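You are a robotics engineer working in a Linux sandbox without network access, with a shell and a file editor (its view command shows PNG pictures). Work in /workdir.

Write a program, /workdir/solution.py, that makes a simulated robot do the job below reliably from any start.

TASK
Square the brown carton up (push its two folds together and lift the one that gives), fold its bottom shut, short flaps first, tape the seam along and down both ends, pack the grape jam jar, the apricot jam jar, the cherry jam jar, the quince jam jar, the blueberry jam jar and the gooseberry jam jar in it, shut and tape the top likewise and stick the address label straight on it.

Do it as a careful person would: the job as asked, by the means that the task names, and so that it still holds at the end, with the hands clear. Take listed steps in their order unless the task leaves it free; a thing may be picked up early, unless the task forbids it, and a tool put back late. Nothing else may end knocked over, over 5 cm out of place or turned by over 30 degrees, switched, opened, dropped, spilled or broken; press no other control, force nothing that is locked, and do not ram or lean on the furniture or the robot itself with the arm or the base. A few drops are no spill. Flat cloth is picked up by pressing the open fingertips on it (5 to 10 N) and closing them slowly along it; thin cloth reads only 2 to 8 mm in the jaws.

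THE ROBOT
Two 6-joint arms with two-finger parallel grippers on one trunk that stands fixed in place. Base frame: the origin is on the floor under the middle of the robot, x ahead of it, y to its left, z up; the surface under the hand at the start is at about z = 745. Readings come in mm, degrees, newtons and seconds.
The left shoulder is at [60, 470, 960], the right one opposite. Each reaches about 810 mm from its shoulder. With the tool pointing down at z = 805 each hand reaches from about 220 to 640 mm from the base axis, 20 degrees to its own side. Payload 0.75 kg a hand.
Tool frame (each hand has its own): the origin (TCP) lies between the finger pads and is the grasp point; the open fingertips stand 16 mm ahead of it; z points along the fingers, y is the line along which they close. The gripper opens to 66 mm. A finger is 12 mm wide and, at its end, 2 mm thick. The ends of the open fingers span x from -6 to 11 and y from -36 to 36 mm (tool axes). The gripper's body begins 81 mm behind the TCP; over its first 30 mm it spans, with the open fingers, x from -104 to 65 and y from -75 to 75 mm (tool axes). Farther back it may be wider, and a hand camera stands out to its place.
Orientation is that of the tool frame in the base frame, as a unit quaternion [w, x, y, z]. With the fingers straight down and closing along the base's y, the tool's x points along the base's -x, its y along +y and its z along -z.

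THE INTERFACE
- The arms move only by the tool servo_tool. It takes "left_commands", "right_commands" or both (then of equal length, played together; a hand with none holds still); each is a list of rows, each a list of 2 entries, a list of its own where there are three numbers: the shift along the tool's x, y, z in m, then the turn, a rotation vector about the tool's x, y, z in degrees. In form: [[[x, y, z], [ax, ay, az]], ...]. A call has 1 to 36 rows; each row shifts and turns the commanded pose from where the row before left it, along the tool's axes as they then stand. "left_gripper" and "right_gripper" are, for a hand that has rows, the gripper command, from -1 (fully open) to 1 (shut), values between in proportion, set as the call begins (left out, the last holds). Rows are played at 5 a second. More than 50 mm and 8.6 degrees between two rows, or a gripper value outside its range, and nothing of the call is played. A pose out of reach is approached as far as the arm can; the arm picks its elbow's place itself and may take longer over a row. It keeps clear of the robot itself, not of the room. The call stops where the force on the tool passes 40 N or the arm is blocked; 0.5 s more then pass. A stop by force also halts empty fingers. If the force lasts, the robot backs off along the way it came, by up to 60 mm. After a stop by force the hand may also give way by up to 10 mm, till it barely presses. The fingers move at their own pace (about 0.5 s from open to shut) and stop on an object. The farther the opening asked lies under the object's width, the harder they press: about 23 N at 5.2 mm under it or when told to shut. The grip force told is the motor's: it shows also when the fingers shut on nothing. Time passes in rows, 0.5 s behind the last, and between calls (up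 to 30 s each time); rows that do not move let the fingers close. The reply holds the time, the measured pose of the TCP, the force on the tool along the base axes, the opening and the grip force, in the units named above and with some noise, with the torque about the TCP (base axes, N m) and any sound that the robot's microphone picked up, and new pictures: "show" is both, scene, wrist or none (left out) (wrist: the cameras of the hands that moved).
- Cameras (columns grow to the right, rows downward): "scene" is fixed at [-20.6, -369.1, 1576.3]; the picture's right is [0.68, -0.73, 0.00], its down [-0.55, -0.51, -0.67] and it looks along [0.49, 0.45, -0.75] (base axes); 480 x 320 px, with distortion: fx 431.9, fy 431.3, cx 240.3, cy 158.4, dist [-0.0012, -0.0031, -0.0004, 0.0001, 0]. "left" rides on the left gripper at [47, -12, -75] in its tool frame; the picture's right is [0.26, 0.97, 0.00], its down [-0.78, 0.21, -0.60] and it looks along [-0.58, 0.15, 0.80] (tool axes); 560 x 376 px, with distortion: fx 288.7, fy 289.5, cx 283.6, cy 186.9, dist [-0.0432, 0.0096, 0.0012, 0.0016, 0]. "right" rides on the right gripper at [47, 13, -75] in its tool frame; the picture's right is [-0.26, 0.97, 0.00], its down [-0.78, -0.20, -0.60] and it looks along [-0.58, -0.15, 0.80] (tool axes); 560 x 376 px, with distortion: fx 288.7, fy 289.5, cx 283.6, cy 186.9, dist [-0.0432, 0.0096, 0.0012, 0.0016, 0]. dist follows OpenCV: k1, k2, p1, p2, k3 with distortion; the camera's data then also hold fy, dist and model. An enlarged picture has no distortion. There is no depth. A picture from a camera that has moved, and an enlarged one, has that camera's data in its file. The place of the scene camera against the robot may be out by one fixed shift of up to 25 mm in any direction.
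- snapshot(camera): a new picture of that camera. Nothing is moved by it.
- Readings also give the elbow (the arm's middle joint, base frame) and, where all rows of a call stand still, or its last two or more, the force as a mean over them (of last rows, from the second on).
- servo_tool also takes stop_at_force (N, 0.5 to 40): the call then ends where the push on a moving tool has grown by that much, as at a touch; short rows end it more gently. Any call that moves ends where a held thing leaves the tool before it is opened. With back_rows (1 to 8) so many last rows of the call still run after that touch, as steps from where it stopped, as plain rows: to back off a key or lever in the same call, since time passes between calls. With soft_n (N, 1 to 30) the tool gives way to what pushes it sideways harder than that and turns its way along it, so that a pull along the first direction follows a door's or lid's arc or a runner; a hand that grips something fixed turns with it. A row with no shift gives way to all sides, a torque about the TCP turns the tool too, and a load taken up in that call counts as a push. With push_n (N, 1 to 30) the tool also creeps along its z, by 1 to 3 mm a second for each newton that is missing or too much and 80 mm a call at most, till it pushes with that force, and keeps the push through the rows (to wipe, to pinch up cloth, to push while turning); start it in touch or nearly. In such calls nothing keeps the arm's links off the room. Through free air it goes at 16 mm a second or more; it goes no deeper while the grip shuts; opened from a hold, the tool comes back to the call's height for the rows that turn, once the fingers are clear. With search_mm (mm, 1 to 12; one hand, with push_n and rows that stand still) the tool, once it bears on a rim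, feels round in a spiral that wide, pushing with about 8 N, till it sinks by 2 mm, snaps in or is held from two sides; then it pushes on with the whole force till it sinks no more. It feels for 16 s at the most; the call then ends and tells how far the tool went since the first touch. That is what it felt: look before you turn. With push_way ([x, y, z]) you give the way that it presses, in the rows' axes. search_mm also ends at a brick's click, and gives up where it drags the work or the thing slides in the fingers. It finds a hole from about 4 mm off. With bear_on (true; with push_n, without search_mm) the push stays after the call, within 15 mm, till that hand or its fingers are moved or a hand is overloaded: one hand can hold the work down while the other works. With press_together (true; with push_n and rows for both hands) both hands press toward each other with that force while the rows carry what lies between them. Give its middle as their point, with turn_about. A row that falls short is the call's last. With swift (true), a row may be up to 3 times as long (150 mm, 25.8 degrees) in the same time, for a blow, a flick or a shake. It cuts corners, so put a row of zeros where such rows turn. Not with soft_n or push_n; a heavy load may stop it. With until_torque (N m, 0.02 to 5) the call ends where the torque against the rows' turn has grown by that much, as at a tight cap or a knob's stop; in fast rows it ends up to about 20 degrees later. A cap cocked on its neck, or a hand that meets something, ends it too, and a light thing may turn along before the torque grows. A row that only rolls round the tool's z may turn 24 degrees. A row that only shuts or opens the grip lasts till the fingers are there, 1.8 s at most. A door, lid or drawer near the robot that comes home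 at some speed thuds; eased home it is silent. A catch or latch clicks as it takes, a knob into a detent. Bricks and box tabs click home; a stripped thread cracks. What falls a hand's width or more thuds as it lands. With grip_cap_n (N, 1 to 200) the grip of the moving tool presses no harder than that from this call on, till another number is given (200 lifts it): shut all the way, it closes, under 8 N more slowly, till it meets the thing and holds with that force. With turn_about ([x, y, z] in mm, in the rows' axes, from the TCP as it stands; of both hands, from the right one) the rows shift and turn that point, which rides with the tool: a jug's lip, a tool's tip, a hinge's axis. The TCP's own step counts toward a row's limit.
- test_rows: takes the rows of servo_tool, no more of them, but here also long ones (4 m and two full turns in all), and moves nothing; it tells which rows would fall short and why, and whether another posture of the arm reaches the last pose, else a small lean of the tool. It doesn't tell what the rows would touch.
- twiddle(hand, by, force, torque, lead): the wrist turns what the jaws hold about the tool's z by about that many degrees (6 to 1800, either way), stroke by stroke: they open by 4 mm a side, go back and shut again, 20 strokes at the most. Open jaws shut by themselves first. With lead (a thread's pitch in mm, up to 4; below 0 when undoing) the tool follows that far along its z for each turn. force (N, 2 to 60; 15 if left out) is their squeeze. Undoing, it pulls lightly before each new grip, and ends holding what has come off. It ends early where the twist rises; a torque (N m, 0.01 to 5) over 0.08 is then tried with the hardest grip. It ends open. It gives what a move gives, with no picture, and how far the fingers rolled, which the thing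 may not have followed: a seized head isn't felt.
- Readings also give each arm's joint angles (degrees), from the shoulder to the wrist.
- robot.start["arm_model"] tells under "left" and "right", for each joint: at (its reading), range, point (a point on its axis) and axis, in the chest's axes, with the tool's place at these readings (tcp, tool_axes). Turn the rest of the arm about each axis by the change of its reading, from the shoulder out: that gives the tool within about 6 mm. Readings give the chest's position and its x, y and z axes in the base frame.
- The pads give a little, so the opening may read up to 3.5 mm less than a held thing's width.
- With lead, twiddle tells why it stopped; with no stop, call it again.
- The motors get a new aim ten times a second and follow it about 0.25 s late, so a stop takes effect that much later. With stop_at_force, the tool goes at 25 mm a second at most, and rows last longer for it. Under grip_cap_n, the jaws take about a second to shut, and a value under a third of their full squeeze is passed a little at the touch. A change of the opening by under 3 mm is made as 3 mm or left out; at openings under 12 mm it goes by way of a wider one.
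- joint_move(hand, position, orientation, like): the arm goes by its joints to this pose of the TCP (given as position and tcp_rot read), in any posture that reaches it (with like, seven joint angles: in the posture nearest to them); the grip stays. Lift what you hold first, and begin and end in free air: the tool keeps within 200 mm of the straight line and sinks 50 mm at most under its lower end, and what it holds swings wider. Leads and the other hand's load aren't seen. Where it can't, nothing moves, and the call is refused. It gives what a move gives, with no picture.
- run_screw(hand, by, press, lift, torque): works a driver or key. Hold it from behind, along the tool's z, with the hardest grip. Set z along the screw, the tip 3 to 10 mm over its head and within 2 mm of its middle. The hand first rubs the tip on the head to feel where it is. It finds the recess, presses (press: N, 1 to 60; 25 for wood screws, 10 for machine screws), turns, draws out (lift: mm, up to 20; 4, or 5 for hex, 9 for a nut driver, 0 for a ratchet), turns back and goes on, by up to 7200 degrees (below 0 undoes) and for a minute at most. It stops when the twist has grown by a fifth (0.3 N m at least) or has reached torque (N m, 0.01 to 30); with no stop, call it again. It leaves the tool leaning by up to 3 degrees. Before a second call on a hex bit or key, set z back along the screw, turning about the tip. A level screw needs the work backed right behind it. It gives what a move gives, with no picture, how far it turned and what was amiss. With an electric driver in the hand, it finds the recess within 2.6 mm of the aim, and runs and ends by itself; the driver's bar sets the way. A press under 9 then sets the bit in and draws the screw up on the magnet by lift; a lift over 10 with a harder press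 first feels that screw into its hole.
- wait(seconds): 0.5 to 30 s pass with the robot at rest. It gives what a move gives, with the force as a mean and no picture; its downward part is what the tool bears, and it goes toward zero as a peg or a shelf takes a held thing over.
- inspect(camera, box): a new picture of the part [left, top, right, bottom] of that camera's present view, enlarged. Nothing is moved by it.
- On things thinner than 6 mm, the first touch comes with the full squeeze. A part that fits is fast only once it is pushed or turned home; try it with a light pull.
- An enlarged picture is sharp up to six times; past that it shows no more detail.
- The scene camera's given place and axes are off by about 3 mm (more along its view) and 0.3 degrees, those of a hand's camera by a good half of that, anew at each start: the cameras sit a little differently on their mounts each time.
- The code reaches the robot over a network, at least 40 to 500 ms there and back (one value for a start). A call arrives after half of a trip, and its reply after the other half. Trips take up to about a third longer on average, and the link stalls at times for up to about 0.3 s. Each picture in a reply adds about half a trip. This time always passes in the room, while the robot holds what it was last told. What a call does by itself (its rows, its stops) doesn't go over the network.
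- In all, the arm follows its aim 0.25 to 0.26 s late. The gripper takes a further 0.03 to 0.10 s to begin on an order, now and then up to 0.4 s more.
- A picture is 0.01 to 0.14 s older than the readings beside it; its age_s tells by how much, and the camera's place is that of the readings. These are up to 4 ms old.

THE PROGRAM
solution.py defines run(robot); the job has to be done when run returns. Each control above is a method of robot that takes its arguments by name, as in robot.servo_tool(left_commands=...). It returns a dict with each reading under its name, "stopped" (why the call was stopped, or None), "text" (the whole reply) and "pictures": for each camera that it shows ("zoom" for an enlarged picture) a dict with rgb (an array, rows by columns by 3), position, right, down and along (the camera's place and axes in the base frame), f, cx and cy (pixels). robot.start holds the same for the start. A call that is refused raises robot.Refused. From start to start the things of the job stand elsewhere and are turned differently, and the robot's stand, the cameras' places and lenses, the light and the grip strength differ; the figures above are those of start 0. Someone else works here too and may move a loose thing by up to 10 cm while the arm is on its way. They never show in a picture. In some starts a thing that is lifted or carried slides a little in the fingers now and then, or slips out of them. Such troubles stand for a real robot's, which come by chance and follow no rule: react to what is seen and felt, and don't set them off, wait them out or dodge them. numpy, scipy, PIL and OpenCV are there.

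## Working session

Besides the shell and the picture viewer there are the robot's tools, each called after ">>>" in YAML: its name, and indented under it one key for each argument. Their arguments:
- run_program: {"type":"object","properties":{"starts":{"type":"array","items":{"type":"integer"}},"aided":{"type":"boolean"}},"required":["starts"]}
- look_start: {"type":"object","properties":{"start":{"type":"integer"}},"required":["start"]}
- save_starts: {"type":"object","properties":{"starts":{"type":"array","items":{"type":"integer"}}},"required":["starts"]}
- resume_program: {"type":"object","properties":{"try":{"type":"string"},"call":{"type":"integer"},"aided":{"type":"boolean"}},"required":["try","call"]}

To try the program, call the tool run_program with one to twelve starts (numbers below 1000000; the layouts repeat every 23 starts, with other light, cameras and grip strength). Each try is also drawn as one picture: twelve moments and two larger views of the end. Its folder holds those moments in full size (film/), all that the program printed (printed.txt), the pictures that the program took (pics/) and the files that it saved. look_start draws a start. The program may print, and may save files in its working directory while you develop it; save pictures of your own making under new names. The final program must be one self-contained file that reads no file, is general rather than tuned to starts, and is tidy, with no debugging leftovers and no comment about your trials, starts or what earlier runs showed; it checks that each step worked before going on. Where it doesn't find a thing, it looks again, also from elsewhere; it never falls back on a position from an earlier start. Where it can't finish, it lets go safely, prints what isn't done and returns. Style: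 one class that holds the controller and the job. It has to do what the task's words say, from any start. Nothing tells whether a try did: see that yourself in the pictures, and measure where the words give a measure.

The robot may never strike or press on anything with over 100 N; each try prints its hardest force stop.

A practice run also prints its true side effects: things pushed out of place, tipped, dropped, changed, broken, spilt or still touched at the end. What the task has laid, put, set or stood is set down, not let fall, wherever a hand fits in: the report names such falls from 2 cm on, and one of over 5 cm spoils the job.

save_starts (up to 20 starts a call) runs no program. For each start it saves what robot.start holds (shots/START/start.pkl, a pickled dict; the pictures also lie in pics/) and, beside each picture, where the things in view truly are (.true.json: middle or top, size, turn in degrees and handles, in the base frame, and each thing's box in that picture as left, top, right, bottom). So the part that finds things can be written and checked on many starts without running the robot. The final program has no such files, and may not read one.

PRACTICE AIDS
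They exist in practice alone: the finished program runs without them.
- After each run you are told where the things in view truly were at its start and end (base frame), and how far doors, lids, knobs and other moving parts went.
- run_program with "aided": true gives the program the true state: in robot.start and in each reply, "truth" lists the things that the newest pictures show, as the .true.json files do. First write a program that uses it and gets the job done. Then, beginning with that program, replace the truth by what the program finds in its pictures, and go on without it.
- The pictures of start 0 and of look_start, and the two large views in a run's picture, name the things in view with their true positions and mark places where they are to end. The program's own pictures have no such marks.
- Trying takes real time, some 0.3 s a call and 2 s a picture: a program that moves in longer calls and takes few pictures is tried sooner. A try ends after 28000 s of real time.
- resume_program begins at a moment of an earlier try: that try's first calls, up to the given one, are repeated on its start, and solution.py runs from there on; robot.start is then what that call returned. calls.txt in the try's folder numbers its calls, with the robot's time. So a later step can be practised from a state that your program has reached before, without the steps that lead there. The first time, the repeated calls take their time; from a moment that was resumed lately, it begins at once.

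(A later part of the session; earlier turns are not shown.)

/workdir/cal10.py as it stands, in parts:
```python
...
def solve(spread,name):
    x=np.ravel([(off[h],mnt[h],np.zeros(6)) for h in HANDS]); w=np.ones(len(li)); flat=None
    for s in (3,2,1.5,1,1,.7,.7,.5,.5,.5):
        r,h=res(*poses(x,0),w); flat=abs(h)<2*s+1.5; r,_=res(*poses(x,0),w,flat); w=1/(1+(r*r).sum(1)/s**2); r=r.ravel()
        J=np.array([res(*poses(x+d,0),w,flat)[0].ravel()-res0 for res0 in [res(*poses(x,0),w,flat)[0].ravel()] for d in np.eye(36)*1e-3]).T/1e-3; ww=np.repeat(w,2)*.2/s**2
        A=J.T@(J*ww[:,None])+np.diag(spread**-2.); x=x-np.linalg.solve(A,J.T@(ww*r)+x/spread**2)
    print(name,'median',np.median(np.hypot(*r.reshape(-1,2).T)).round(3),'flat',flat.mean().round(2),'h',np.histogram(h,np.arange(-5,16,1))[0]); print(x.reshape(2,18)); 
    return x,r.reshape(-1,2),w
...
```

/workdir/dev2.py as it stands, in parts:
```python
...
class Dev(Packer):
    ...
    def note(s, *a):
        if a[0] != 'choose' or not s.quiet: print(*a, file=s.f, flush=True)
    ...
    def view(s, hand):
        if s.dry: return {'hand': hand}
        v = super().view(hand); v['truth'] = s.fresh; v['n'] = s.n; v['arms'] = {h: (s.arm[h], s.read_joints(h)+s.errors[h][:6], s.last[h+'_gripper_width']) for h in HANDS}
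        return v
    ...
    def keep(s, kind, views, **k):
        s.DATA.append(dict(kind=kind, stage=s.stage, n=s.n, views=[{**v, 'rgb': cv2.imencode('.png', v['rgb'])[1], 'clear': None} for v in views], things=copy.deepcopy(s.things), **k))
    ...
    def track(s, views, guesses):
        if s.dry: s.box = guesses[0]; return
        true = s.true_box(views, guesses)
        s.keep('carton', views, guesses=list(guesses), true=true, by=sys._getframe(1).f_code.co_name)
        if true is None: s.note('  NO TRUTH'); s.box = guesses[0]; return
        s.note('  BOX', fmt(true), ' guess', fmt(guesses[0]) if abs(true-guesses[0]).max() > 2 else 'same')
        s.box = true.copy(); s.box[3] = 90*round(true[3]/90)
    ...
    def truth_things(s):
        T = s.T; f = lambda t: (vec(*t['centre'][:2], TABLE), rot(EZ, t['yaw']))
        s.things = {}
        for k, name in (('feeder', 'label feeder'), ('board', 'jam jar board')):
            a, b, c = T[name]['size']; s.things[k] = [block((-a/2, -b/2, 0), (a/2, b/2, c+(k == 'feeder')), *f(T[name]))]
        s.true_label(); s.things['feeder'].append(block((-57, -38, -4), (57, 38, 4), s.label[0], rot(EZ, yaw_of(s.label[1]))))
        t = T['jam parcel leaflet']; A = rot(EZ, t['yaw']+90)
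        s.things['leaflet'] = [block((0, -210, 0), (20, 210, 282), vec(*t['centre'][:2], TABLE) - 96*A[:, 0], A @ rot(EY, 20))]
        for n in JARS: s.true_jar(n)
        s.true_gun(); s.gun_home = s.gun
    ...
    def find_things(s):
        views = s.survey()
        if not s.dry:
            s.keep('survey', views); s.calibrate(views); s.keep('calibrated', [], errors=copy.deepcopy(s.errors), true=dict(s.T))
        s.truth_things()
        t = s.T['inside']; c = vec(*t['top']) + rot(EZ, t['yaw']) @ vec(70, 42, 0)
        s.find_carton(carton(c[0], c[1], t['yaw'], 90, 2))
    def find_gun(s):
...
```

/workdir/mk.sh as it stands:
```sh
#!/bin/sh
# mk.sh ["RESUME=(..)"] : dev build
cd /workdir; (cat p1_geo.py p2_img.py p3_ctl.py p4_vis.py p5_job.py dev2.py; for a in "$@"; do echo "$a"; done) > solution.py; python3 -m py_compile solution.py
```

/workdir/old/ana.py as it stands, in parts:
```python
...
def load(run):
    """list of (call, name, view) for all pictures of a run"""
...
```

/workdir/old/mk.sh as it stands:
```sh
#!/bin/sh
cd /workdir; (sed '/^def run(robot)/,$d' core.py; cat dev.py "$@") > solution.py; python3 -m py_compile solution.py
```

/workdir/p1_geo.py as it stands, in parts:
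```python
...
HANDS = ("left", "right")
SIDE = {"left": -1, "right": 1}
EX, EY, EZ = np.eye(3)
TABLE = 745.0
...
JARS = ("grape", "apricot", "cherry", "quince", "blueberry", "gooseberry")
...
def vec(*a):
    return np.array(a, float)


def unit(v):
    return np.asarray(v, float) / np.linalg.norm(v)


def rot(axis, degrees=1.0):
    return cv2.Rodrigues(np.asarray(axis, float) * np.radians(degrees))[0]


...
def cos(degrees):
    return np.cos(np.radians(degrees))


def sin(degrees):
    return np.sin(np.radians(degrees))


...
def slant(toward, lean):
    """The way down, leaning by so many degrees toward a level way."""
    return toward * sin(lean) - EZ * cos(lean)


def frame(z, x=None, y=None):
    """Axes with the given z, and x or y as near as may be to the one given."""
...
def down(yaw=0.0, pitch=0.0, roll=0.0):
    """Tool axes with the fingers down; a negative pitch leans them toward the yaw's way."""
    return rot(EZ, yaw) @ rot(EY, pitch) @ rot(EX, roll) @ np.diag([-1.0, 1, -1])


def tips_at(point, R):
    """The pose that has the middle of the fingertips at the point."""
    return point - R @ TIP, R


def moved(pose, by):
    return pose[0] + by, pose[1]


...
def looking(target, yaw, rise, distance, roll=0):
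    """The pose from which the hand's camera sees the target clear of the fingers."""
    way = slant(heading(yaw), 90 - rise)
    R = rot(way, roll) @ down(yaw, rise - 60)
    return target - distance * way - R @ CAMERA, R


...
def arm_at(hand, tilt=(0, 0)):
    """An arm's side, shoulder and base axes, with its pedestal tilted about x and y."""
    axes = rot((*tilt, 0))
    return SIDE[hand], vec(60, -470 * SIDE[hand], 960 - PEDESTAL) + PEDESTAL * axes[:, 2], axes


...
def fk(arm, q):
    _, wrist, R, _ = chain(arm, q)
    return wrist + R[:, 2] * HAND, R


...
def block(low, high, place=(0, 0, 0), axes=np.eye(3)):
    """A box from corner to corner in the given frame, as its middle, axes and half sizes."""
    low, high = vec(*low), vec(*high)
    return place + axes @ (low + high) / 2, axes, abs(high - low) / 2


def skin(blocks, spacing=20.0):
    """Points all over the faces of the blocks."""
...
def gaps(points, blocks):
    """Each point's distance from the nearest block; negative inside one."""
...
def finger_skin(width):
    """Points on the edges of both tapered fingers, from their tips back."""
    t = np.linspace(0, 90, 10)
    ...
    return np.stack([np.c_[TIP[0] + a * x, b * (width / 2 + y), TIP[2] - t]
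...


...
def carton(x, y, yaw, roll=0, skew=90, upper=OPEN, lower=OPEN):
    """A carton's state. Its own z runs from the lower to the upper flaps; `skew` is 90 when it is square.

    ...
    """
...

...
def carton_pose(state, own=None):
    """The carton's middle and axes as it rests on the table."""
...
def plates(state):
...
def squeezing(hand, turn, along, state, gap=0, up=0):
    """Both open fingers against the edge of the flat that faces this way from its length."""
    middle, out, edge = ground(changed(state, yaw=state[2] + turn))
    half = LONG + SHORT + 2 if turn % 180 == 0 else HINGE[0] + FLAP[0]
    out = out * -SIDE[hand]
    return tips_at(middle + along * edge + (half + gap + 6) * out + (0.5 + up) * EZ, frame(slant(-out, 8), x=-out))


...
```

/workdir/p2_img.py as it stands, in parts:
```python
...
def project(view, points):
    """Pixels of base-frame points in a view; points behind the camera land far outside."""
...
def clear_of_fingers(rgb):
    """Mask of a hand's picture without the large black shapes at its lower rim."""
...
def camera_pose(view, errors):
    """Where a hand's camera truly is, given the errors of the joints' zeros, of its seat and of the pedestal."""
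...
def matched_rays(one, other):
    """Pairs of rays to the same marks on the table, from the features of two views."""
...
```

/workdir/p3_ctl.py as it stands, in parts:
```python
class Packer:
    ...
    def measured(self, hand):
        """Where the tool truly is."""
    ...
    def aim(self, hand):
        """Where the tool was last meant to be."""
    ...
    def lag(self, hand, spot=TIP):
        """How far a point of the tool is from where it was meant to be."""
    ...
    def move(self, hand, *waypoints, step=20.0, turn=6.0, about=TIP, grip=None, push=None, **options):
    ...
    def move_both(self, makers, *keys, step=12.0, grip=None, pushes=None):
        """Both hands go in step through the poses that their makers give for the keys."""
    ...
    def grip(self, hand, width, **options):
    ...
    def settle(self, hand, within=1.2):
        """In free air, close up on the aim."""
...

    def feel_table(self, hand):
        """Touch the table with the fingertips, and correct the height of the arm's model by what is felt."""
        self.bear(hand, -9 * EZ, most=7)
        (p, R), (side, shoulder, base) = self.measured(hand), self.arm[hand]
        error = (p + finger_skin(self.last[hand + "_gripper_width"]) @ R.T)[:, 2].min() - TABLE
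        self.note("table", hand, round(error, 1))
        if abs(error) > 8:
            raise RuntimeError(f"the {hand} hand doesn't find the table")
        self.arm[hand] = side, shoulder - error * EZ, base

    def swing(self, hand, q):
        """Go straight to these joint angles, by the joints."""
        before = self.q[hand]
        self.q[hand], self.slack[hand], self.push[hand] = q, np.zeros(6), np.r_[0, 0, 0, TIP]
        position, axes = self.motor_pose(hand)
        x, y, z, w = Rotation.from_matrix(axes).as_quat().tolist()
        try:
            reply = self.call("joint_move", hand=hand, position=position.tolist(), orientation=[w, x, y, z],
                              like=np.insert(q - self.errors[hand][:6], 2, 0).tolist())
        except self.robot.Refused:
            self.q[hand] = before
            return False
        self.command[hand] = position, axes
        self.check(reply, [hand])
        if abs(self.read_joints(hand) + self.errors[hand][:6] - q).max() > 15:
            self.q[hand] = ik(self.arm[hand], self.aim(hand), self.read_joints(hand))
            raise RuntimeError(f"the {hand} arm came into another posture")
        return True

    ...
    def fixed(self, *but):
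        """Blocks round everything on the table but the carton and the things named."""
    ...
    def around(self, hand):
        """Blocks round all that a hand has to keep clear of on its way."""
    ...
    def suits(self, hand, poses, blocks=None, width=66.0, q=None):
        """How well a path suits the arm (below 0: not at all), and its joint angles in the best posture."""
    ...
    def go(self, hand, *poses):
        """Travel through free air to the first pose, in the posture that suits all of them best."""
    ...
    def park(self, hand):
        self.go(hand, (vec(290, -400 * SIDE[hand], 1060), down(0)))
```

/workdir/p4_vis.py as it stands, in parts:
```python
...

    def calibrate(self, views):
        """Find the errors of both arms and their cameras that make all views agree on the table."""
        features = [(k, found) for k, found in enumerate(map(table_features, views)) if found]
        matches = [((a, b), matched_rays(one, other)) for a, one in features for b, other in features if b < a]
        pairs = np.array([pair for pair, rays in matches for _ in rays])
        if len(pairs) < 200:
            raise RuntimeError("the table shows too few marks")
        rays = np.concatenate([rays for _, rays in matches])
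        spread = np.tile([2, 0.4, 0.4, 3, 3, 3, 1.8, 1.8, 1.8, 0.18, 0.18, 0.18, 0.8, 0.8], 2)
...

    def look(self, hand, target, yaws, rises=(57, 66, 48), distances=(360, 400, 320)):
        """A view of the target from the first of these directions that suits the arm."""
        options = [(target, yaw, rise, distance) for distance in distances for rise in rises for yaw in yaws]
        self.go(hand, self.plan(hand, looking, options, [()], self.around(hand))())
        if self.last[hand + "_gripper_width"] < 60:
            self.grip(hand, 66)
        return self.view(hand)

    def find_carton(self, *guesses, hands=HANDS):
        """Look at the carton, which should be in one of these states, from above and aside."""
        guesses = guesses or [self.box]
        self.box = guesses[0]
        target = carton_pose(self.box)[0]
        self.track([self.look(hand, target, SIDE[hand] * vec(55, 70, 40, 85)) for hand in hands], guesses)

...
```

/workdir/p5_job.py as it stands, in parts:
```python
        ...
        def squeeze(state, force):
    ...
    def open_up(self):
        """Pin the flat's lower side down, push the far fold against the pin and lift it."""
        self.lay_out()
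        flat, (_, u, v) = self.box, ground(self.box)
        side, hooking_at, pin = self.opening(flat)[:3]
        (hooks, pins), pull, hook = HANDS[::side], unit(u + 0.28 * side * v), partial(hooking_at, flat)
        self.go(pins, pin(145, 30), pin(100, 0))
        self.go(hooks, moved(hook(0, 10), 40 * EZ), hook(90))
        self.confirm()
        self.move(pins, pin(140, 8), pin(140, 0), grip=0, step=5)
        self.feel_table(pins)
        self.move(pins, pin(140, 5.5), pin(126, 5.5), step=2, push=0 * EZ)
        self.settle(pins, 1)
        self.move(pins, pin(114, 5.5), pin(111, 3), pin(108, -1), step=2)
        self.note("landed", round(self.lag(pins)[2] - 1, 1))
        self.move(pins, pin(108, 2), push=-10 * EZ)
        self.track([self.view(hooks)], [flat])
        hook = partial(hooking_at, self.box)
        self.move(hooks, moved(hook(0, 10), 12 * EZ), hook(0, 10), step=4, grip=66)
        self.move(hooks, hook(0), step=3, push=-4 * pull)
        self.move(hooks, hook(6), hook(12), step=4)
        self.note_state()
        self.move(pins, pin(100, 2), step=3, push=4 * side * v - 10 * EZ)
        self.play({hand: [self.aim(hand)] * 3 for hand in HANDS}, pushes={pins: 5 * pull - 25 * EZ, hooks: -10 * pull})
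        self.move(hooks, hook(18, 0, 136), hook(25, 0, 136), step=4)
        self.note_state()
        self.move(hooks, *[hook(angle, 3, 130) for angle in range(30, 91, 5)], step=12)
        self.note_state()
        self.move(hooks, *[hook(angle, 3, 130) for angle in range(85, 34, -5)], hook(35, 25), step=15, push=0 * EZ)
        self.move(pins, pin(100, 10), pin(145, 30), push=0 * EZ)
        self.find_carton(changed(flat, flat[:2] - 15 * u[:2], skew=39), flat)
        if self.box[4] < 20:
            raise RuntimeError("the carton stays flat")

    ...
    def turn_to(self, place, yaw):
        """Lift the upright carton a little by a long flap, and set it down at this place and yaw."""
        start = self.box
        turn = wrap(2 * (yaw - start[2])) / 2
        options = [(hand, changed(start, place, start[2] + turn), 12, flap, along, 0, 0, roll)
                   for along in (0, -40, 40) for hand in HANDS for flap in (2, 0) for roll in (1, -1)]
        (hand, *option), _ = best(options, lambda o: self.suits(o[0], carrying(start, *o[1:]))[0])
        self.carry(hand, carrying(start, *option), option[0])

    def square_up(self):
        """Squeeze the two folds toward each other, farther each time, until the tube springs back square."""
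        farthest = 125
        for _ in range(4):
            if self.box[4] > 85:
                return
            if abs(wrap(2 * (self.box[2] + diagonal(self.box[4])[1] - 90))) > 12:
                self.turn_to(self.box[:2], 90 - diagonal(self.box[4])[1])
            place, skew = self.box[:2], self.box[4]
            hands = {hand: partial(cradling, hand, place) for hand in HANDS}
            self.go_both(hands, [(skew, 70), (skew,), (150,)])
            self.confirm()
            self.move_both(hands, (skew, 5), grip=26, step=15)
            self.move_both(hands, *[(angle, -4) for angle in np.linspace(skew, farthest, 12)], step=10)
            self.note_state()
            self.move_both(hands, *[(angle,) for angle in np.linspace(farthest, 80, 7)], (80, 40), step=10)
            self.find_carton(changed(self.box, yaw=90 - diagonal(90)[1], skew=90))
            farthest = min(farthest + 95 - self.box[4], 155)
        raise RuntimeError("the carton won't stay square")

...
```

View /workdir/v/m.png

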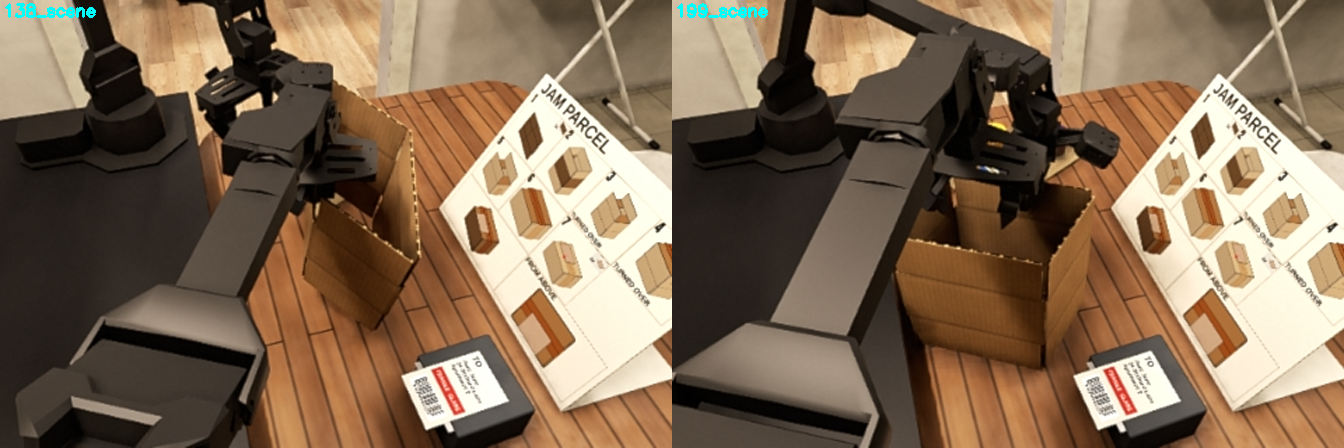

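```bash
cd /workdir && sed -n '/== 4/,/== 5/p' runs/099_start4/log.txt | grep -E "carry:" | cut -c1-120
cat > probe.py <<'E'
def probe(s):
    for hand in HANDS:
        k = SIDE[hand]
        for name, xy, R, w in (('down', (300, -230*k), down(0), 66), ('down', (300, -230*k), down(0), 0), ('lean45', (300, -120 if k > 0 else 200), down(90*k, -45), 0), ('lean45n', (300, -120 if k > 0 else 200), frame(slant(k*EY, 45), x=-k*EX), 0), ('far', (520, -100 if k > 0 else 180), down(40*k, -20), 0)):
            if k < 0 and name == 'down': xy = (270, 200)
            if k > 0 and name == 'far': xy = (420, -290)
            pose = tips_at(vec(*xy, TABLE), R)
            val = s.suits(hand, [moved(pose, 60*EZ), pose], s.around(hand), w)[0]
            if val < 0: s.note('skip', hand, name, val); continue
            s.go(hand, moved(pose, 60*EZ), pose); s.move(hand, moved(pose, 6*EZ), grip=w); o = []
            for z in range(3, -16, -3):
                s.move(hand, moved(pose, z*EZ), step=1.5); p, A = s.measured(hand)
                o.append('%.1f/%.0f' % ((p + finger_skin(w) @ A.T)[:, 2].min()-TABLE, s.last[hand+'_ft_force'][2]))
                if s.lag(hand)[2] > 5.5: break
            s.note('TOUCH', hand, name, w, *o); s.keep('touch', [s.view(hand)]); s.move(hand, moved(pose, 60*EZ))
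        s.park(hand)
Dev.work = probe
E
./mk.sh "RESUME=('097_start4',1)" "$(cat probe.py)"
```

```text
.161 s carry:1060 |l [328 155 1018] e[1 2.4 3.2] F[-1 4 0] w66
.165 p carry:1062 |l [328 153 941] e[0.1 1.3 0.8] F[1 -1 -1] w60
.166 p carry:1063 |l [328 153 941] e[0.2 1.2 1 ] F[-1 2 1] w2
.167 p carry:1065 |l [380 63 948] e[-0.1 1.8 0.4] F[-4 6 -4] w2
.168 p carry:1066 |l [382 61 942] e[1.7 -0.2 2 ] F[4 -4 1] w2
.170 p carry:1068 |l [381 61 942] e[1.2 -0.2 2.1] F[-4 5 -2] w30
.171 p carry:1069 |l [380 62 1024] e[-0.4 0.6 4.3] F[-10 13 -6] w30
.180 s carry:1060 |l [381 68 1020] e[0.1 3.9 5.2] F[-8 12 -5] w66
.184 p carry:1062 |l [383 64 941] e[1.6 0.4 1.1] F[0 1 0] w60
.185 p carry:1063 |l [383 64 941] e[1.6 0 1.2] F[3 -5 1] w2
.186 p carry:1065 |l [388 56 948] e[-0.3 2 0 ] F[-6 8 -5] w2
.187 p carry:1066 |l [390 55 941] e[0.8 1 1.2] F[10 -10 7] w2
.189 p carry:1068 |l [390 54 941] e[1.2 0.2 0.9] F[6 -6 3] w30
.190 p carry:1069 |l [390 54 1021] e[1 -0.1 1.1] F[-5 5 -4] w30
```

>>> resume_program:
  try: "097_start4"
  call: 47
  aided: true

```text
start 4: the program ran to its end; ended at 259 s after 90 calls; force stops 0; side effects: none; picture: runs/100_start4/film.png
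truly, at the start (base frame, mm): grape jam jar middle [544.0, 383.0, 783.0], turned 126.0 degrees; brown carton inside top [317.0, -5.0, 818.0], turned 0.0 degrees; apricot jam jar middle [503.0, 463.0, 783.0], turned 104.0 degrees; cherry jam jar middle [467.0, 342.0, 783.0], turned 138.0 degrees; quince jam jar middle [425.0, 422.0, 783.0], turned 113.0 degrees; blueberry jam jar middle [389.0, 301.0, 783.0], turned 118.0 degrees; gooseberry jam jar middle [347.0, 381.0, 783.0], turned 130.0 degrees; address label middle [443.0, -176.0, 820.0], turned -87.0 degrees; brown carton left wall middle [286.0, 37.0, 753.0], turned to 2.0 degrees (shut 90.0, open 0.0); brown carton left bottom flap middle [287.0, -43.0, 753.0], turned to 0.0 degrees (shut 90.0, open 0.0); brown carton left top flap middle [286.0, 116.0, 753.0], turned to 0.0 degrees (shut 90.0, open 0.0); brown carton front bottom flap middle [317.0, -47.0, 747.0], turned to 0.0 degrees (shut 90.0, open 0.0); brown carton front top flap middle [316.0, 121.0, 747.0], turned to 0.0 degrees (shut 90.0, open 0.0); brown carton back wall middle [456.0, 38.0, 756.0], turned to 178.0 degrees (shut 90.0, open 0.0); brown carton back bottom flap middle [457.0, -46.0, 756.0], turned to 0.0 degrees (shut 90.0, open 0.0); brown carton back top flap middle [456.0, 121.0, 756.0], turned to 0.0 degrees (shut 90.0, open 0.0)
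truly, at the end (base frame, mm): grape jam jar middle [544.0, 383.0, 783.0], turned 126.0 degrees; brown carton inside top [317.0, -5.0, 818.0], turned 0.0 degrees; apricot jam jar middle [503.0, 463.0, 783.0], turned 104.0 degrees; cherry jam jar middle [467.0, 342.0, 783.0], turned 138.0 degrees; quince jam jar middle [425.0, 422.0, 783.0], turned 113.0 degrees; blueberry jam jar middle [389.0, 301.0, 783.0], turned 118.0 degrees; gooseberry jam jar middle [347.0, 381.0, 783.0], turned 130.0 degrees; address label middle [443.0, -176.0, 820.0], turned -87.0 degrees; red tape gun middle [363.0, -420.0, 774.0], turned -7.0 degrees; jam jar board middle [446.0, 382.0, 750.0], turned 118.0 degrees; label feeder middle [469.0, -175.0, 782.0], turned -87.0 degrees; brown carton left top flap middle [286.0, 116.0, 753.0], turned to 0.0 degrees (shut 90.0, open 0.0); brown carton front top flap middle [316.0, 121.0, 747.0], turned to 0.0 degrees (shut 90.0, open 0.0)
truly, parts that move: brown carton left wall turns from 90 (shut) to 0 (open) degrees: 2 at the start, 2 to 2 on the way, 2 at the end; brown carton left bottom flap turns from 90 (shut) to 0 (open) degrees: 0 at the start, 0 to 0 on the way, 0 at the end; brown carton left top flap turns from 90 (shut) to 0 (open) degrees: 0 at the start, 0 to 0 on the way, 0 at the end; brown carton front bottom flap turns from 90 (shut) to 0 (open) degrees: 0 at the start, 0 to 0 on the way, 0 at the end; brown carton front top flap turns from 90 (shut) to 0 (open) degrees: 0 at the start, 0 to 0 on the way, 0 at the end; brown carton back wall turns from 90 (shut) to 0 (open) degrees: 178 at the start, 178 to 178 on the way, 178 at the end; brown carton back bottom flap turns from 90 (shut) to 0 (open) degrees: 0 at the start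, 0 to 0 on the way, 0 at the end; brown carton back top flap turns from 90 (shut) to 0 (open) degrees: 0 at the start, 0 to 0 on the way, 0 at the end
```

```bash
cd /workdir && grep -v '^\.' runs/100_start4/log.txt | cut -c1-200
```

```text
TOUCH left down 66 4.2/-1 0.4/-1 -2.8/-0 -4.2/1 -4.2/7 -4.3/20
TOUCH left down 0 3.7/-0 0.5/-0 -2.4/-1 -5.2/3 -5.1/7 -5.2/14
skip left lean45 -7.024386617639493
TOUCH left lean45n 0 2.5/-0 -0.3/1 -4.1/0 -5.5/3 -5.6/12 -5.7/19
TOUCH left far 0 0.5/-1 -1.8/-1 -3.8/-1 -4.0/2 -4.0/5
TOUCH right down 66 3.0/-1 0.3/-1 -2.1/1 -2.6/7 -2.7/16
TOUCH right down 0 4.7/1 0.8/1 -3.0/0 -3.3/6 -3.5/14 -3.5/21
TOUCH right lean45 0 0.2/-1 -4.4/-2 -5.0/2 -5.0/9 -5.0/16
TOUCH right lean45n 0 5.5/3 5.1/9
TOUCH right far 0 1.6/1 -1.2/2 -1.6/-0 -1.5/7
```

```bash
cd /workdir && cat > chk.py <<'E'
import sys,pickle; from solution import *
D=pickle.load(open(f'runs/{sys.argv[1]}/data.pkl','rb')); V=D[0]['views']; E=D[1]['errors']
print(V[0]['truth']['cherry']); 
a=np.linspace(0,2*np.pi,60); ring=np.c_[np.cos(a),np.sin(a),0*a]
for hand in HANDS:
  obs=[]
  for v in V:
    if v['hand']!=hand: continue
    v['C'],v['R']=camera_pose(v,E[hand])
    for n,t in v['truth'].items():
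        b=t.get('box')
        if b is None or min(b[:2])<3 or b[2]>556 or b[3]>372: continue
        if n in JARS: P=np.r_[vec(*t['centre'][:2],755)+25*ring,vec(*t['centre'][:2],812)+25*ring]
        elif n in('label feeder','jam jar board','address label'): P=skin([block(-vec(*t['size'])/2,vec(*t['size'])/2,vec(*t['centre']),rot(EZ,t['yaw']))],200)
        else: continue
        obs.append((v,P,vec(*b),n))
  def res(x):
    o=[]
    for v,P,b,n in obs:
        px=project(dict(v,C=v['C']+x[:3]),P); o.append(np.r_[px.min(0),px.max(0)]-b+x[3]*vec(1,1,1,1)+x[4]*vec(-1,-1,1,1))
    return np.ravel(o)
  s=least_squares(res,np.zeros(5),loss='soft_l1',f_scale=.7); print(hand,len(obs),s.x.round(2),np.median(abs(s.fun)).round(2),np.median(abs(res(np.zeros(5)))).round(2))
E
python3 chk.py 097_start4
```

```text
{'name': 'cherry jam jar', 'centre': [467.0, 342.0, 783.0], 'size': [50.0, 50.0, 57.0], 'yaw': 138.0, 'tilt': 0, 'foot_top_z': [755.0, 812.0]}
left 0 [0. 0. 0. 0. 0.] nan nan
right 0 [0. 0. 0. 0. 0.] nan nan
numpy/_core/fromnumeric.py:3860: RuntimeWarning: Mean of empty slice.
  return _methods._mean(a, axis=axis, dtype=dtype,
numpy/_core/_methods.py:144: RuntimeWarning: invalid value encountered in scalar divide
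  ret = ret.dtype.type(ret / rcount)
```

```bash
cd /workdir && cat > chk.py <<'E'
import sys,pickle; from solution import *
def load(run,k=0):
    D=pickle.load(open(f'runs/{run}/data.pkl','rb'))
    for d in D:
        for v in d['views']: v['rgb']=cv2.imdecode(v['rgb'],1); v['clear']=clear_of_fingers(v['rgb'])
    return D
if __name__=='__main__':
  D=load(sys.argv[1]); V=D[0]['views']; E=D[1]['errors']
  F=[(k,f) for k,f in enumerate(map(table_features,V)) if f]
  P=[]
  for a,one in F:
    for b,other in F:
      if b<a:
        for r in matched_rays(one,other):
            (C1,R1),(C2,R2)=[camera_pose(V[k],E[V[k]['hand']]) for k in (a,b)]
            w1,w2=unit(R1@r[0]),unit(R2@r[1]); t=np.linalg.lstsq(np.c_[w1,-w2],C2-C1,rcond=None)[0]
            if w1@w2<.95: P.append((C1+t[0]*w1+C2+t[1]*w2)/2)
  P=np.array(P); print(len(P))
  for y in range(-700,700,100):
    print(y,[('%d:%.1f'%(len(q),np.median(q[:,2])-745) if len(q)>3 else '-') for x in range(200,700,100) for q in [P[(abs(P[:,0]-x-50)<50)&(abs(P[:,1]-y-50)<50)]]])
E
python3 chk.py 097_start4
```

```text
1160
-700 ['-', '-', '-', '-', '-']
-600 ['-', '12:1.0', '9:1.6', '-', '-']
-500 ['-', '-', '-', '12:0.8', '-']
-400 ['7:-4.2', '20:-15.9', '21:-1.1', '51:-0.7', '39:-0.7']
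-300 ['-', '6:31.2', '59:69.9', '-', '-']
-200 ['-', '6:-11.7', '209:70.4', '-', '-']
-100 ['65:-0.8', '113:1.6', '39:2.9', '5:3.2', '6:77.0']
0 ['41:-0.5', '126:2.3', '29:2.8', '12:-0.3', '9:49.8']
100 ['6:-10.9', '25:-1.3', '23:-9.4', '25:-3.1', '-']
200 ['6:-10.7', '17:-5.2', '22:-4.9', '32:-3.5', '14:-2.6']
300 ['-', '5:3.0', '-', '4:7.0', '-']
400 ['-', '4:6.4', '-', '-', '-']
500 ['-', '7:3.0', '5:3.3', '-', '4:5.0']
600 ['-', '-', '-', '-', '-']
```

```bash
cd /workdir && python3 - <<'E'
s=open('p4_vis.py').read()
a=s.index('    def calibrate(self, views):'); b=s.index('    def look(self')
s=s[:a]+'''    def calibrate(self, views, pairs, rays, blocks=()):
        """Find the errors of both arms and their cameras that make all views agree.

        The marks that the pairs of rays go to lie on the table or on top of the blocks.
        """
        spread = np.tile([2, 0.4, 0.4, 3, 3, 3, 1.8, 1.8, 1.8, 0.18, 0.18, 0.18, 0.8, 0.8], 2)

        def on_table(x):
            errors = dict(zip(HANDS, x.reshape(2, -1)))
            C, R = (np.array(a)[pairs] for a in zip(*[camera_pose(view, errors[view["hand"]]) for view in views]))
            ways = np.einsum("nkij,nkj->nki", R, rays)
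            ways /= -ways[..., 2:]
            return C + ways * (C[..., 2:] - TABLE), ways

        def misfit(x):
            gap, parallax = (a[:, 0, :2] - a[:, 1, :2] for a in on_table(x))
            return (gap - heights[:, None] * parallax).ravel()

        x, heights = np.concatenate([self.errors[hand] for hand in HANDS]), np.zeros(len(pairs))
        places, ways = on_table(x)
        for height in np.arange(0, 78, 0.5) if blocks else ():
            heights[gaps((places - height * ways).mean(1), blocks) <= 0.25] = height
        for scale in (4, 2, 1.5, 1, 1, 1, 1) if blocks else (30, 15, 8, 5, 4, 3, 3):
            r = misfit(x)
            J = np.array([misfit(x + d) - r for d in np.eye(len(x)) * 1e-3]).T / 1e-3
            weighted = J.T * (0.1 / (scale**2 + (r * r).reshape(-1, 2).sum(1).repeat(2)))
            x = x - np.linalg.solve(weighted @ J + np.diag(spread**-2), weighted @ r + x / spread**2)
        self.note("calibrated", len(pairs), np.median(abs(misfit(x))).round(2), x.reshape(2, -1).round(2).tolist())
        if blocks and np.median(abs(misfit(x))) > 1.2:
            raise RuntimeError("the pictures don't agree")
        for hand, errors in zip(HANDS, x.reshape(2, -1)):
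            self.q[hand] = self.q[hand] + (errors - self.errors[hand])[:6]
            self.errors[hand], self.arm[hand] = errors, arm_at(hand, errors[12:])
        for view in views:
            view["C"], view["R"] = camera_pose(view, self.errors[view["hand"]])

'''+s[b:]
open('p4_vis.py','w').write(s)
s=open('p2_img.py').read()
s+='''

def common_marks(views):
    """For each mark that two views share: the numbers of those views, and their rays to it."""
    features = [(k, found) for k, found in enumerate(map(table_features, views)) if found]
    matches = [((a, b), matched_rays(one, other)) for a, one in features for b, other in features if b < a]
    pairs = np.array([pair for pair, rays in matches for _ in rays])
    if len(pairs) < 200:
        raise RuntimeError("the table shows too few marks")
    return pairs, np.concatenate([rays for _, rays in matches])
'''
open('p2_img.py','w').write(s)
s=open('dev2.py').read()
s=s.replace('''            s.keep('survey', views); s.calibrate(views); s.keep('calibrated', [], errors=copy.deepcopy(s.errors), true=dict(s.T))
        s.truth_things()
        t = s.T['inside']; c = vec(*t['top']) + rot(EZ, t['yaw']) @ vec(70, 42, 0)
        s.find_carton(carton(c[0], c[1], t['yaw'], 90, 2))''','''            s.keep('survey', views); marks = common_marks(views); s.calibrate(views, *marks)
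        s.truth_things(); s.box = s.true_flat()
        if not s.dry:
            s.calibrate(views, *marks, s.fixed('gun', 'leaflet')[1:] + plates(s.box)); s.keep('calibrated', [], errors=copy.deepcopy(s.errors), true=dict(s.T))
        s.find_carton()
    def true_flat(s):
        t = s.T['inside']; c = vec(*t['top']) + rot(EZ, t['yaw']) @ vec(70, 42, 0)
        return carton(c[0], c[1], t['yaw'], 90, 2)''')
s=s.replace("(a/2, b/2, c+(k == 'feeder'))","(a/2, b/2, c)").replace("block((-57, -38, -4), (57, 38, 4)","block((-57, -38, -4), (57, 38, 0)")
open('dev2.py','w').write(s)
E
./mk.sh; cat > chk2.py <<'E'
from chk import *
class R: start=pickle.load(open('shots/4/start.pkl','rb')); dry=True
D=load('097_start4'); V=D[0]['views']; T=load('100_start4')
os.chdir('/tmp'); b=Dev(R); b.note=print; b.T=D[1]['true']; b.truth_things(); b.box=b.true_flat(); t=time.time()
marks=common_marks(V); print(time.time()-t)
def touch():
    o=[]
    for d in T:
        v=d['views'][0]; h=v['hand']; p,A=fk(b.arm[h],v['q']+b.errors[h][:6]); o.append('%s%.1f'%(h[0],(p+finger_skin(v['arms'][h][2])@A.T)[:,2].min()-TABLE))
    print(*o)
b.calibrate(V,*marks); touch()
for _ in range(2): b.calibrate(V,*marks,b.fixed('gun','leaflet')[1:]+plates(b.box)); touch()
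print(time.time()-t)
E
python3 chk2.py
```

```text
6.307990550994873
calibrated 2178 1.22 [[-0.31, -0.01, 0.11, 1.51, -1.34, -0.17, -0.18, 1.93, 0.33, -0.14, -0.1, -0.02, 1.07, -0.05], [-2.09, 0.09, 0.19, 3.05, 2.39, 3.44, -0.4, 0.56, -0.21, -0.05, -0.09, 0.01, -0.75, -0.49]]
l-5.3 l-6.2 l-6.7 l-6.1 r-2.2 r-2.9 r-4.1 r6.0 r-1.0
calibrated 2178 0.52 [[0.02, -0.13, 0.11, 1.51, -1.29, -0.16, 0.58, 2.16, -0.69, -0.12, -0.13, -0.02, 0.15, 0.16], [-1.84, 0.25, 0.09, 3.04, 2.47, 3.48, -0.28, 0.92, -0.72, -0.0, -0.14, 0.0, 0.11, -0.33]]
l-1.6 l-1.9 l-2.4 l-2.1 r-0.3 r-0.6 r-0.5 r10.0 r-0.2
calibrated 2178 0.52 [[0.02, -0.15, 0.11, 1.51, -1.28, -0.16, 0.66, 2.12, -0.71, -0.13, -0.14, -0.02, 0.17, 0.18], [-1.83, 0.24, 0.09, 3.04, 2.48, 3.48, -0.26, 0.93, -0.71, 0.0, -0.14, 0.0, 0.11, -0.31]]
l-1.6 l-2.0 l-2.4 l-2.2 r-0.3 r-0.6 r-0.5 r10.1 r-0.2
8.630504846572876
```

```bash
cd /workdir && for t in "0.01, 0.01" "0.2, 0.2"; do sed -i "s/0.18, 0.18, 0.18, [0-9.]*, [0-9.]*\], 2)/0.18, 0.18, 0.18, $t], 2)/" p4_vis.py; ./mk.sh; python3 chk2.py | sed -n 2,5p; done
```

```text
calibrated 2178 1.67 [[-0.55, 0.43, 0.31, 1.4, -1.49, -0.17, -0.67, 1.23, 0.93, -0.19, -0.15, -0.01, 0.0, 0.0], [-2.35, 0.1, 0.33, 2.96, 2.45, 3.46, -0.54, 0.83, -0.5, -0.05, -0.13, 0.0, -0.0, -0.0]]
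l-4.1 l-4.6 l-5.4 l-6.2 r-1.9 r-2.3 r-2.3 r8.2 r-2.4
calibrated 2178 0.58 [[0.06, 0.03, 0.11, 1.49, -1.35, -0.12, 0.29, 1.85, 0.0, -0.14, -0.12, -0.02, 0.0, 0.0], [-1.92, -0.04, 0.11, 3.05, 2.6, 3.43, -0.11, 0.35, -1.65, -0.06, -0.13, 0.01, 0.0, -0.0]]
l-1.3 l-1.6 l-2.2 l-1.5 r-0.5 r-0.8 r-0.9 r10.3 r-0.7
calibrated 2178 1.42 [[-0.47, 0.25, 0.23, 1.45, -1.43, -0.17, -0.42, 1.52, 0.75, -0.18, -0.14, -0.01, 0.4, -0.0], [-2.27, 0.07, 0.27, 3.0, 2.44, 3.44, -0.45, 0.65, -0.45, -0.05, -0.12, 0.01, -0.32, -0.18]]
l-4.5 l-5.1 l-5.8 l-6.1 r-1.9 r-2.5 r-3.0 r7.3 r-1.8
calibrated 2178 0.53 [[0.03, -0.09, 0.11, 1.5, -1.3, -0.15, 0.52, 2.09, -0.53, -0.12, -0.13, -0.02, 0.12, 0.12], [-1.85, 0.19, 0.1, 3.04, 2.5, 3.47, -0.24, 0.8, -0.93, -0.01, -0.14, 0.0, 0.09, -0.26]]
l-1.5 l-1.9 l-2.4 l-2.0 r-0.4 r-0.7 r-0.6 r10.1 r-0.3
```

```bash
cd /workdir && python3 - <<'E'
s=open('p3_ctl.py').read()
a=s.index('    def feel_table'); b=s.index('    def swing')
s=s[:a]+s[b:]
s=s.replace('''        self.go(hand, (vec(290, -400 * SIDE[hand], 1060), down(0)))''','''        """Take the hand aside, to where its camera overlooks the middle of the table."""
        pose = looking(vec(360, 0, TABLE + 80), 78 * SIDE[hand], 45, 520)
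        if np.linalg.norm(self.aim(hand)[0] - pose[0]) > 20:
            self.go(hand, pose)
        if self.last[hand + "_gripper_width"] < 60:
            self.grip(hand, 66)''')
open('p3_ctl.py','w').write(s)
s=open('p4_vis.py').read()
s=s.replace('''        target = carton_pose(self.box)[0]
        self.track([self.look(hand, target, SIDE[hand] * vec(55, 70, 40, 85)) for hand in hands], guesses)''','''        for hand in hands:
            self.park(hand)
        self.track([self.view(hand) for hand in hands], guesses)''')
open('p4_vis.py','w').write(s)
s=open('p5_job.py').read()
s=s.replace('''        for hand in HANDS:
            self.feel_table(hand)
        self.move_both(hands, (start, 9), pushes=squeeze(start, 0))
''','')
s=s.replace('''        self.move(pins, pin(140, 8), pin(140, 0), grip=0, step=5)
        self.feel_table(pins)
        self.move(pins, pin(140, 5.5), pin(126, 5.5), step=2, push=0 * EZ)
        self.settle(pins, 1)
        self.move(pins, pin(114, 5.5), pin(111, 3), pin(108, -1), step=2)
        self.note("landed", round(self.lag(pins)[2] - 1, 1))
        self.move(pins, pin(108, 2), push=-10 * EZ)''','''        self.move(pins, pin(140, 8), grip=0)
        self.move(pins, pin(140, -7), step=2)
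        level = self.lag(pins)[2] - 7
        self.note("table", round(level, 1))
        self.move(pins, pin(140, level + 5.5), pin(126, level + 5.5), step=2)
        self.settle(pins, 1)
        self.move(pins, pin(114, level + 5.5), pin(111, level + 3), pin(108, level - 1), step=2)
        self.note("landed", round(self.lag(pins)[2] - 1, 1))
        self.move(pins, pin(108, level + 2), push=-10 * EZ)''')
s=s.replace("pin(100, 2)","pin(100, level + 2)").replace("pin(100, 10)","pin(100, level + 10)")
s=s.replace("start[2] + turn), 12, flap","start[2] + turn), 35, flap").replace("farthest = 125","farthest = 134")
open('p5_job.py','w').write(s)
s=open('p1_geo.py').read()
s=s.replace("(0.5 + up) * EZ","(up - 0.7) * EZ")
open('p1_geo.py','w').write(s)
E
./mk.sh; python3 dry.py 4 0; grep -E "PLAN" /tmp/dry/4/log.txt | cut -c1-160
cat > lg.sh <<'E'
#!/bin/sh
# lg.sh run [from-pattern] [to-pattern]: log without the swings
sed -n "/${2:-^}/,/${3:-^NEVER}/p" /workdir/runs/$1*/log.txt | grep -vE '^\.[0-9]+ s |^MARK|guess same| park:' | grep -vE "${X:-^NEVER}" | sed 's/-0 /0 /g; s/-0|/0|/g; s/-0]/0]/g; s/\[0 0 0 0|0 0 0 0\]//g' | cut -c1-${C:-170}
E
chmod +x lg.sh
```

```text
4 ok calls 381 10s
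0 ok calls 393 15s
  PLAN left shut_flaps -2 [-50, 45, -1]
  PLAN left spread_flaps -5 [-30, 1]
  PLAN left shut_flaps -7 [-65, 50, -1]
```

>>> run_program:
  starts: [4]
  aided: true

```text
start 4: the program ran to its end; ended at 385 s after 190 calls; force stops 0; side effects: none; picture: runs/101_start4/film.png
truly, at the start (base frame, mm): grape jam jar middle [544.0, 383.0, 783.0], turned 126.0 degrees; brown carton inside top [317.0, -5.0, 818.0], turned 0.0 degrees; apricot jam jar middle [503.0, 463.0, 783.0], turned 104.0 degrees; cherry jam jar middle [467.0, 342.0, 783.0], turned 138.0 degrees; quince jam jar middle [425.0, 422.0, 783.0], turned 113.0 degrees; blueberry jam jar middle [389.0, 301.0, 783.0], turned 118.0 degrees; gooseberry jam jar middle [347.0, 381.0, 783.0], turned 130.0 degrees; address label middle [443.0, -176.0, 820.0], turned -87.0 degrees; brown carton left wall middle [286.0, 37.0, 753.0], turned to 2.0 degrees (shut 90.0, open 0.0); brown carton left bottom flap middle [287.0, -43.0, 753.0], turned to 0.0 degrees (shut 90.0, open 0.0); brown carton left top flap middle [286.0, 116.0, 753.0], turned to 0.0 degrees (shut 90.0, open 0.0); brown carton front bottom flap middle [317.0, -47.0, 747.0], turned to 0.0 degrees (shut 90.0, open 0.0); brown carton front top flap middle [316.0, 121.0, 747.0], turned to 0.0 degrees (shut 90.0, open 0.0); brown carton back wall middle [456.0, 38.0, 756.0], turned to 178.0 degrees (shut 90.0, open 0.0); brown carton back bottom flap middle [457.0, -46.0, 756.0], turned to 0.0 degrees (shut 90.0, open 0.0); brown carton back top flap middle [456.0, 121.0, 756.0], turned to 0.0 degrees (shut 90.0, open 0.0)
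truly, at the end (base frame, mm): brown carton middle [274.0, -21.0, 864.0], turned -38.0 degrees; grape jam jar middle [544.0, 383.0, 783.0], turned 126.0 degrees; brown carton inside top [318.0, 35.0, 906.0], turned -38.0 degrees; apricot jam jar middle [503.0, 463.0, 783.0], turned 104.0 degrees; cherry jam jar middle [467.0, 342.0, 783.0], turned 138.0 degrees; quince jam jar middle [425.0, 422.0, 783.0], turned 113.0 degrees; blueberry jam jar middle [389.0, 301.0, 783.0], turned 118.0 degrees; gooseberry jam jar middle [347.0, 381.0, 783.0], turned 130.0 degrees; address label middle [443.0, -176.0, 820.0], turned -87.0 degrees; brown carton left bottom flap middle [246.0, 91.0, 944.0], turned to 4.1 degrees (shut 90.0, open 0.0); brown carton back bottom flap middle [375.0, 83.0, 948.0], turned to -3.2 degrees (shut 90.0, open 0.0); brown carton front bottom flap middle [273.0, -22.0, 948.0], turned to -1.4 degrees (shut 90.0, open 0.0); brown carton left wall middle [244.0, 93.0, 864.0], turned to 83.6 degrees (shut 90.0, open 0.0); brown carton right bottom flap middle [390.0, -20.0, 938.0], turned to 32.7 degrees (shut 90.0, open 0.0); brown carton back wall middle [374.0, 81.0, 864.0], turned to 96.4 degrees (shut 90.0, open 0.0); brown carton right wall middle [404.0, -33.0, 864.0], turned to 83.6 degrees (shut 90.0, open 0.0)
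truly, parts that move: brown carton left wall turns from 90 (shut) to 0 (open) degrees: 2 at the start, 2 to 134.7 on the way, 83.6 at the end; brown carton left bottom flap turns from 90 (shut) to 0 (open) degrees: 0 at the start, -1.2 to 4.1 on the way, 4.1 at the end; brown carton left top flap turns from 90 (shut) to 0 (open) degrees: 0 at the start, -1.1 to 0 on the way, -1.1 at the end; brown carton front bottom flap turns from 90 (shut) to 0 (open) degrees: 0 at the start, -1.5 to 0.2 on the way, -1.4 at the end; brown carton front top flap turns from 90 (shut) to 0 (open) degrees: 0 at the start, 0 to 3.1 on the way, 3.1 at the end; brown carton back wall turns from 90 (shut) to 0 (open) degrees: 178 at the start, 45.3 to 178 on the way, 96.4 at the end; brown carton back bottom flap turns from 90 (shut) to 0 (open) degrees: 0 at the start, -13.2 to 0.6 on the way, -3.2 at the end; brown carton back top flap turns from 90 (shut) to 0 (open) degrees: 0 at the start, 0 to 0.1 on the way, 0 at the end
EXC shutting and taping its bottom a short flap stays up
```

```bash
cd /workdir && X='^\.' ./lg.sh 101
```

```text
== 0 finding the things
calibrated 2260 1.49 [[-0.56, 0.25, 0.2, 1.43, -1.41, -0.11, -0.45, 1.24, 0.54, -0.17, -0.11, -0.01, 0.48, 0.03], [-2.26, 0.01, 0.22, 3.02, 2.46, 3.41, -0.52, 0.49, -0.35
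calibrated 2260 0.53 [[0.06, -0.1, 0.1, 1.51, -1.3, -0.17, 0.74, 2.3, -0.72, -0.1, -0.14, -0.02, 0.16, 0.11], [-1.85, 0.15, 0.16, 3.04, 2.49, 3.49, -0.16, 0.85, -1.05, -0
== 1 opening the carton
GOAL [367.4  49.8   5. ] 10
WAY 69 2 [([372.0, 51.0, 8.0], (90, 66, 100))]
  BOX 384 53 y5.1 r90 k2.1   guess 367 50 y5.0 r90 k2.1 
table -1.6
landed 3.5
  BOX 385 58 y2.9 r90 k2.1   guess 384 53 y5.1 r90 k2.1 
  state 381 58 y3.9 r92 k11.7  z22 p-0
  state 374 61 y3.8 r90 k24.8 [0 0 0 -1|0 0 0 0] z33 p-0
  state 301 57 y3.8 r90 k97.8 [0 -1 1 -1|0 0 0 0] z73 p-0
  BOX 366 55 y4.0 r90 k34.5   guess 369 51 y5.1 r90 k39.0 
== 2 standing it up
  state 379 62 y78.5 r8 k46.5 [0 -1 -11 -1|0 0 0 0] z136 p7
  BOX 361 47 y92.7 r0 k46.7 [0 -1 -1 0|0 1 0 0]  guess 360 45 y75.9 r0 k34.5 
== 3 squaring it
  state 359 48 y71.6 r1 k46.4 [0 -1 0 0|0 1 0 0] z119 p-0
  BOX 358 48 y71.8 r0 k46.4 [0 -1 0 0|0 1 0 0]  guess 361 47 y71.0 r0 k46.7 [0 -1 -1 0|0 1 0 0]
  state 364 51 y42.0 r0 k134.7 [0 -1 0 0|0 1 0 -1] z119 p-0
  BOX 359 52 y54.7 r0 k92.5 [0 -1 0 0|0 1 0 -1]  guess 358 48 y55.0 r0 k90.0 [0 -1 0 0|0 1 0 -1]
== 4 placing it
  state 325 17 y-31.2 r0 k83.9 [0 -1 0 0|0 1 0 -1] z119 p-0
  BOX 324 17 y-31.2 r0 k83.8 [0 -1 0 0|0 1 0 -1]  guess 335 5 y-31.5 r0 k92.5 [0 -1 0 0|0 1 0 -1]
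  state 337 9 y-31.2 r0 k83.7 [0 -1 0 0|0 1 0 -1] z119 p-0
  BOX 337 9 y-31.2 r0 k83.7 [0 -1 0 0|0 1 0 -1]  guess 335 5 y-31.5 r0 k83.8 [0 -1 0 0|0 1 0 -1]
== 5 shutting and taping its bottom
  BOX 324 30 y-38.1 r0 k83.6 [-1 33 -3 4|0 1 0 -1]  guess 337 9 y-31.2 r0 k83.7 [0 55 0 55|0 1 0 -1]
EXC close_end:1304/shut_flaps:1163/crease_short_flaps:1143 RuntimeError('a short flap stays up')
```

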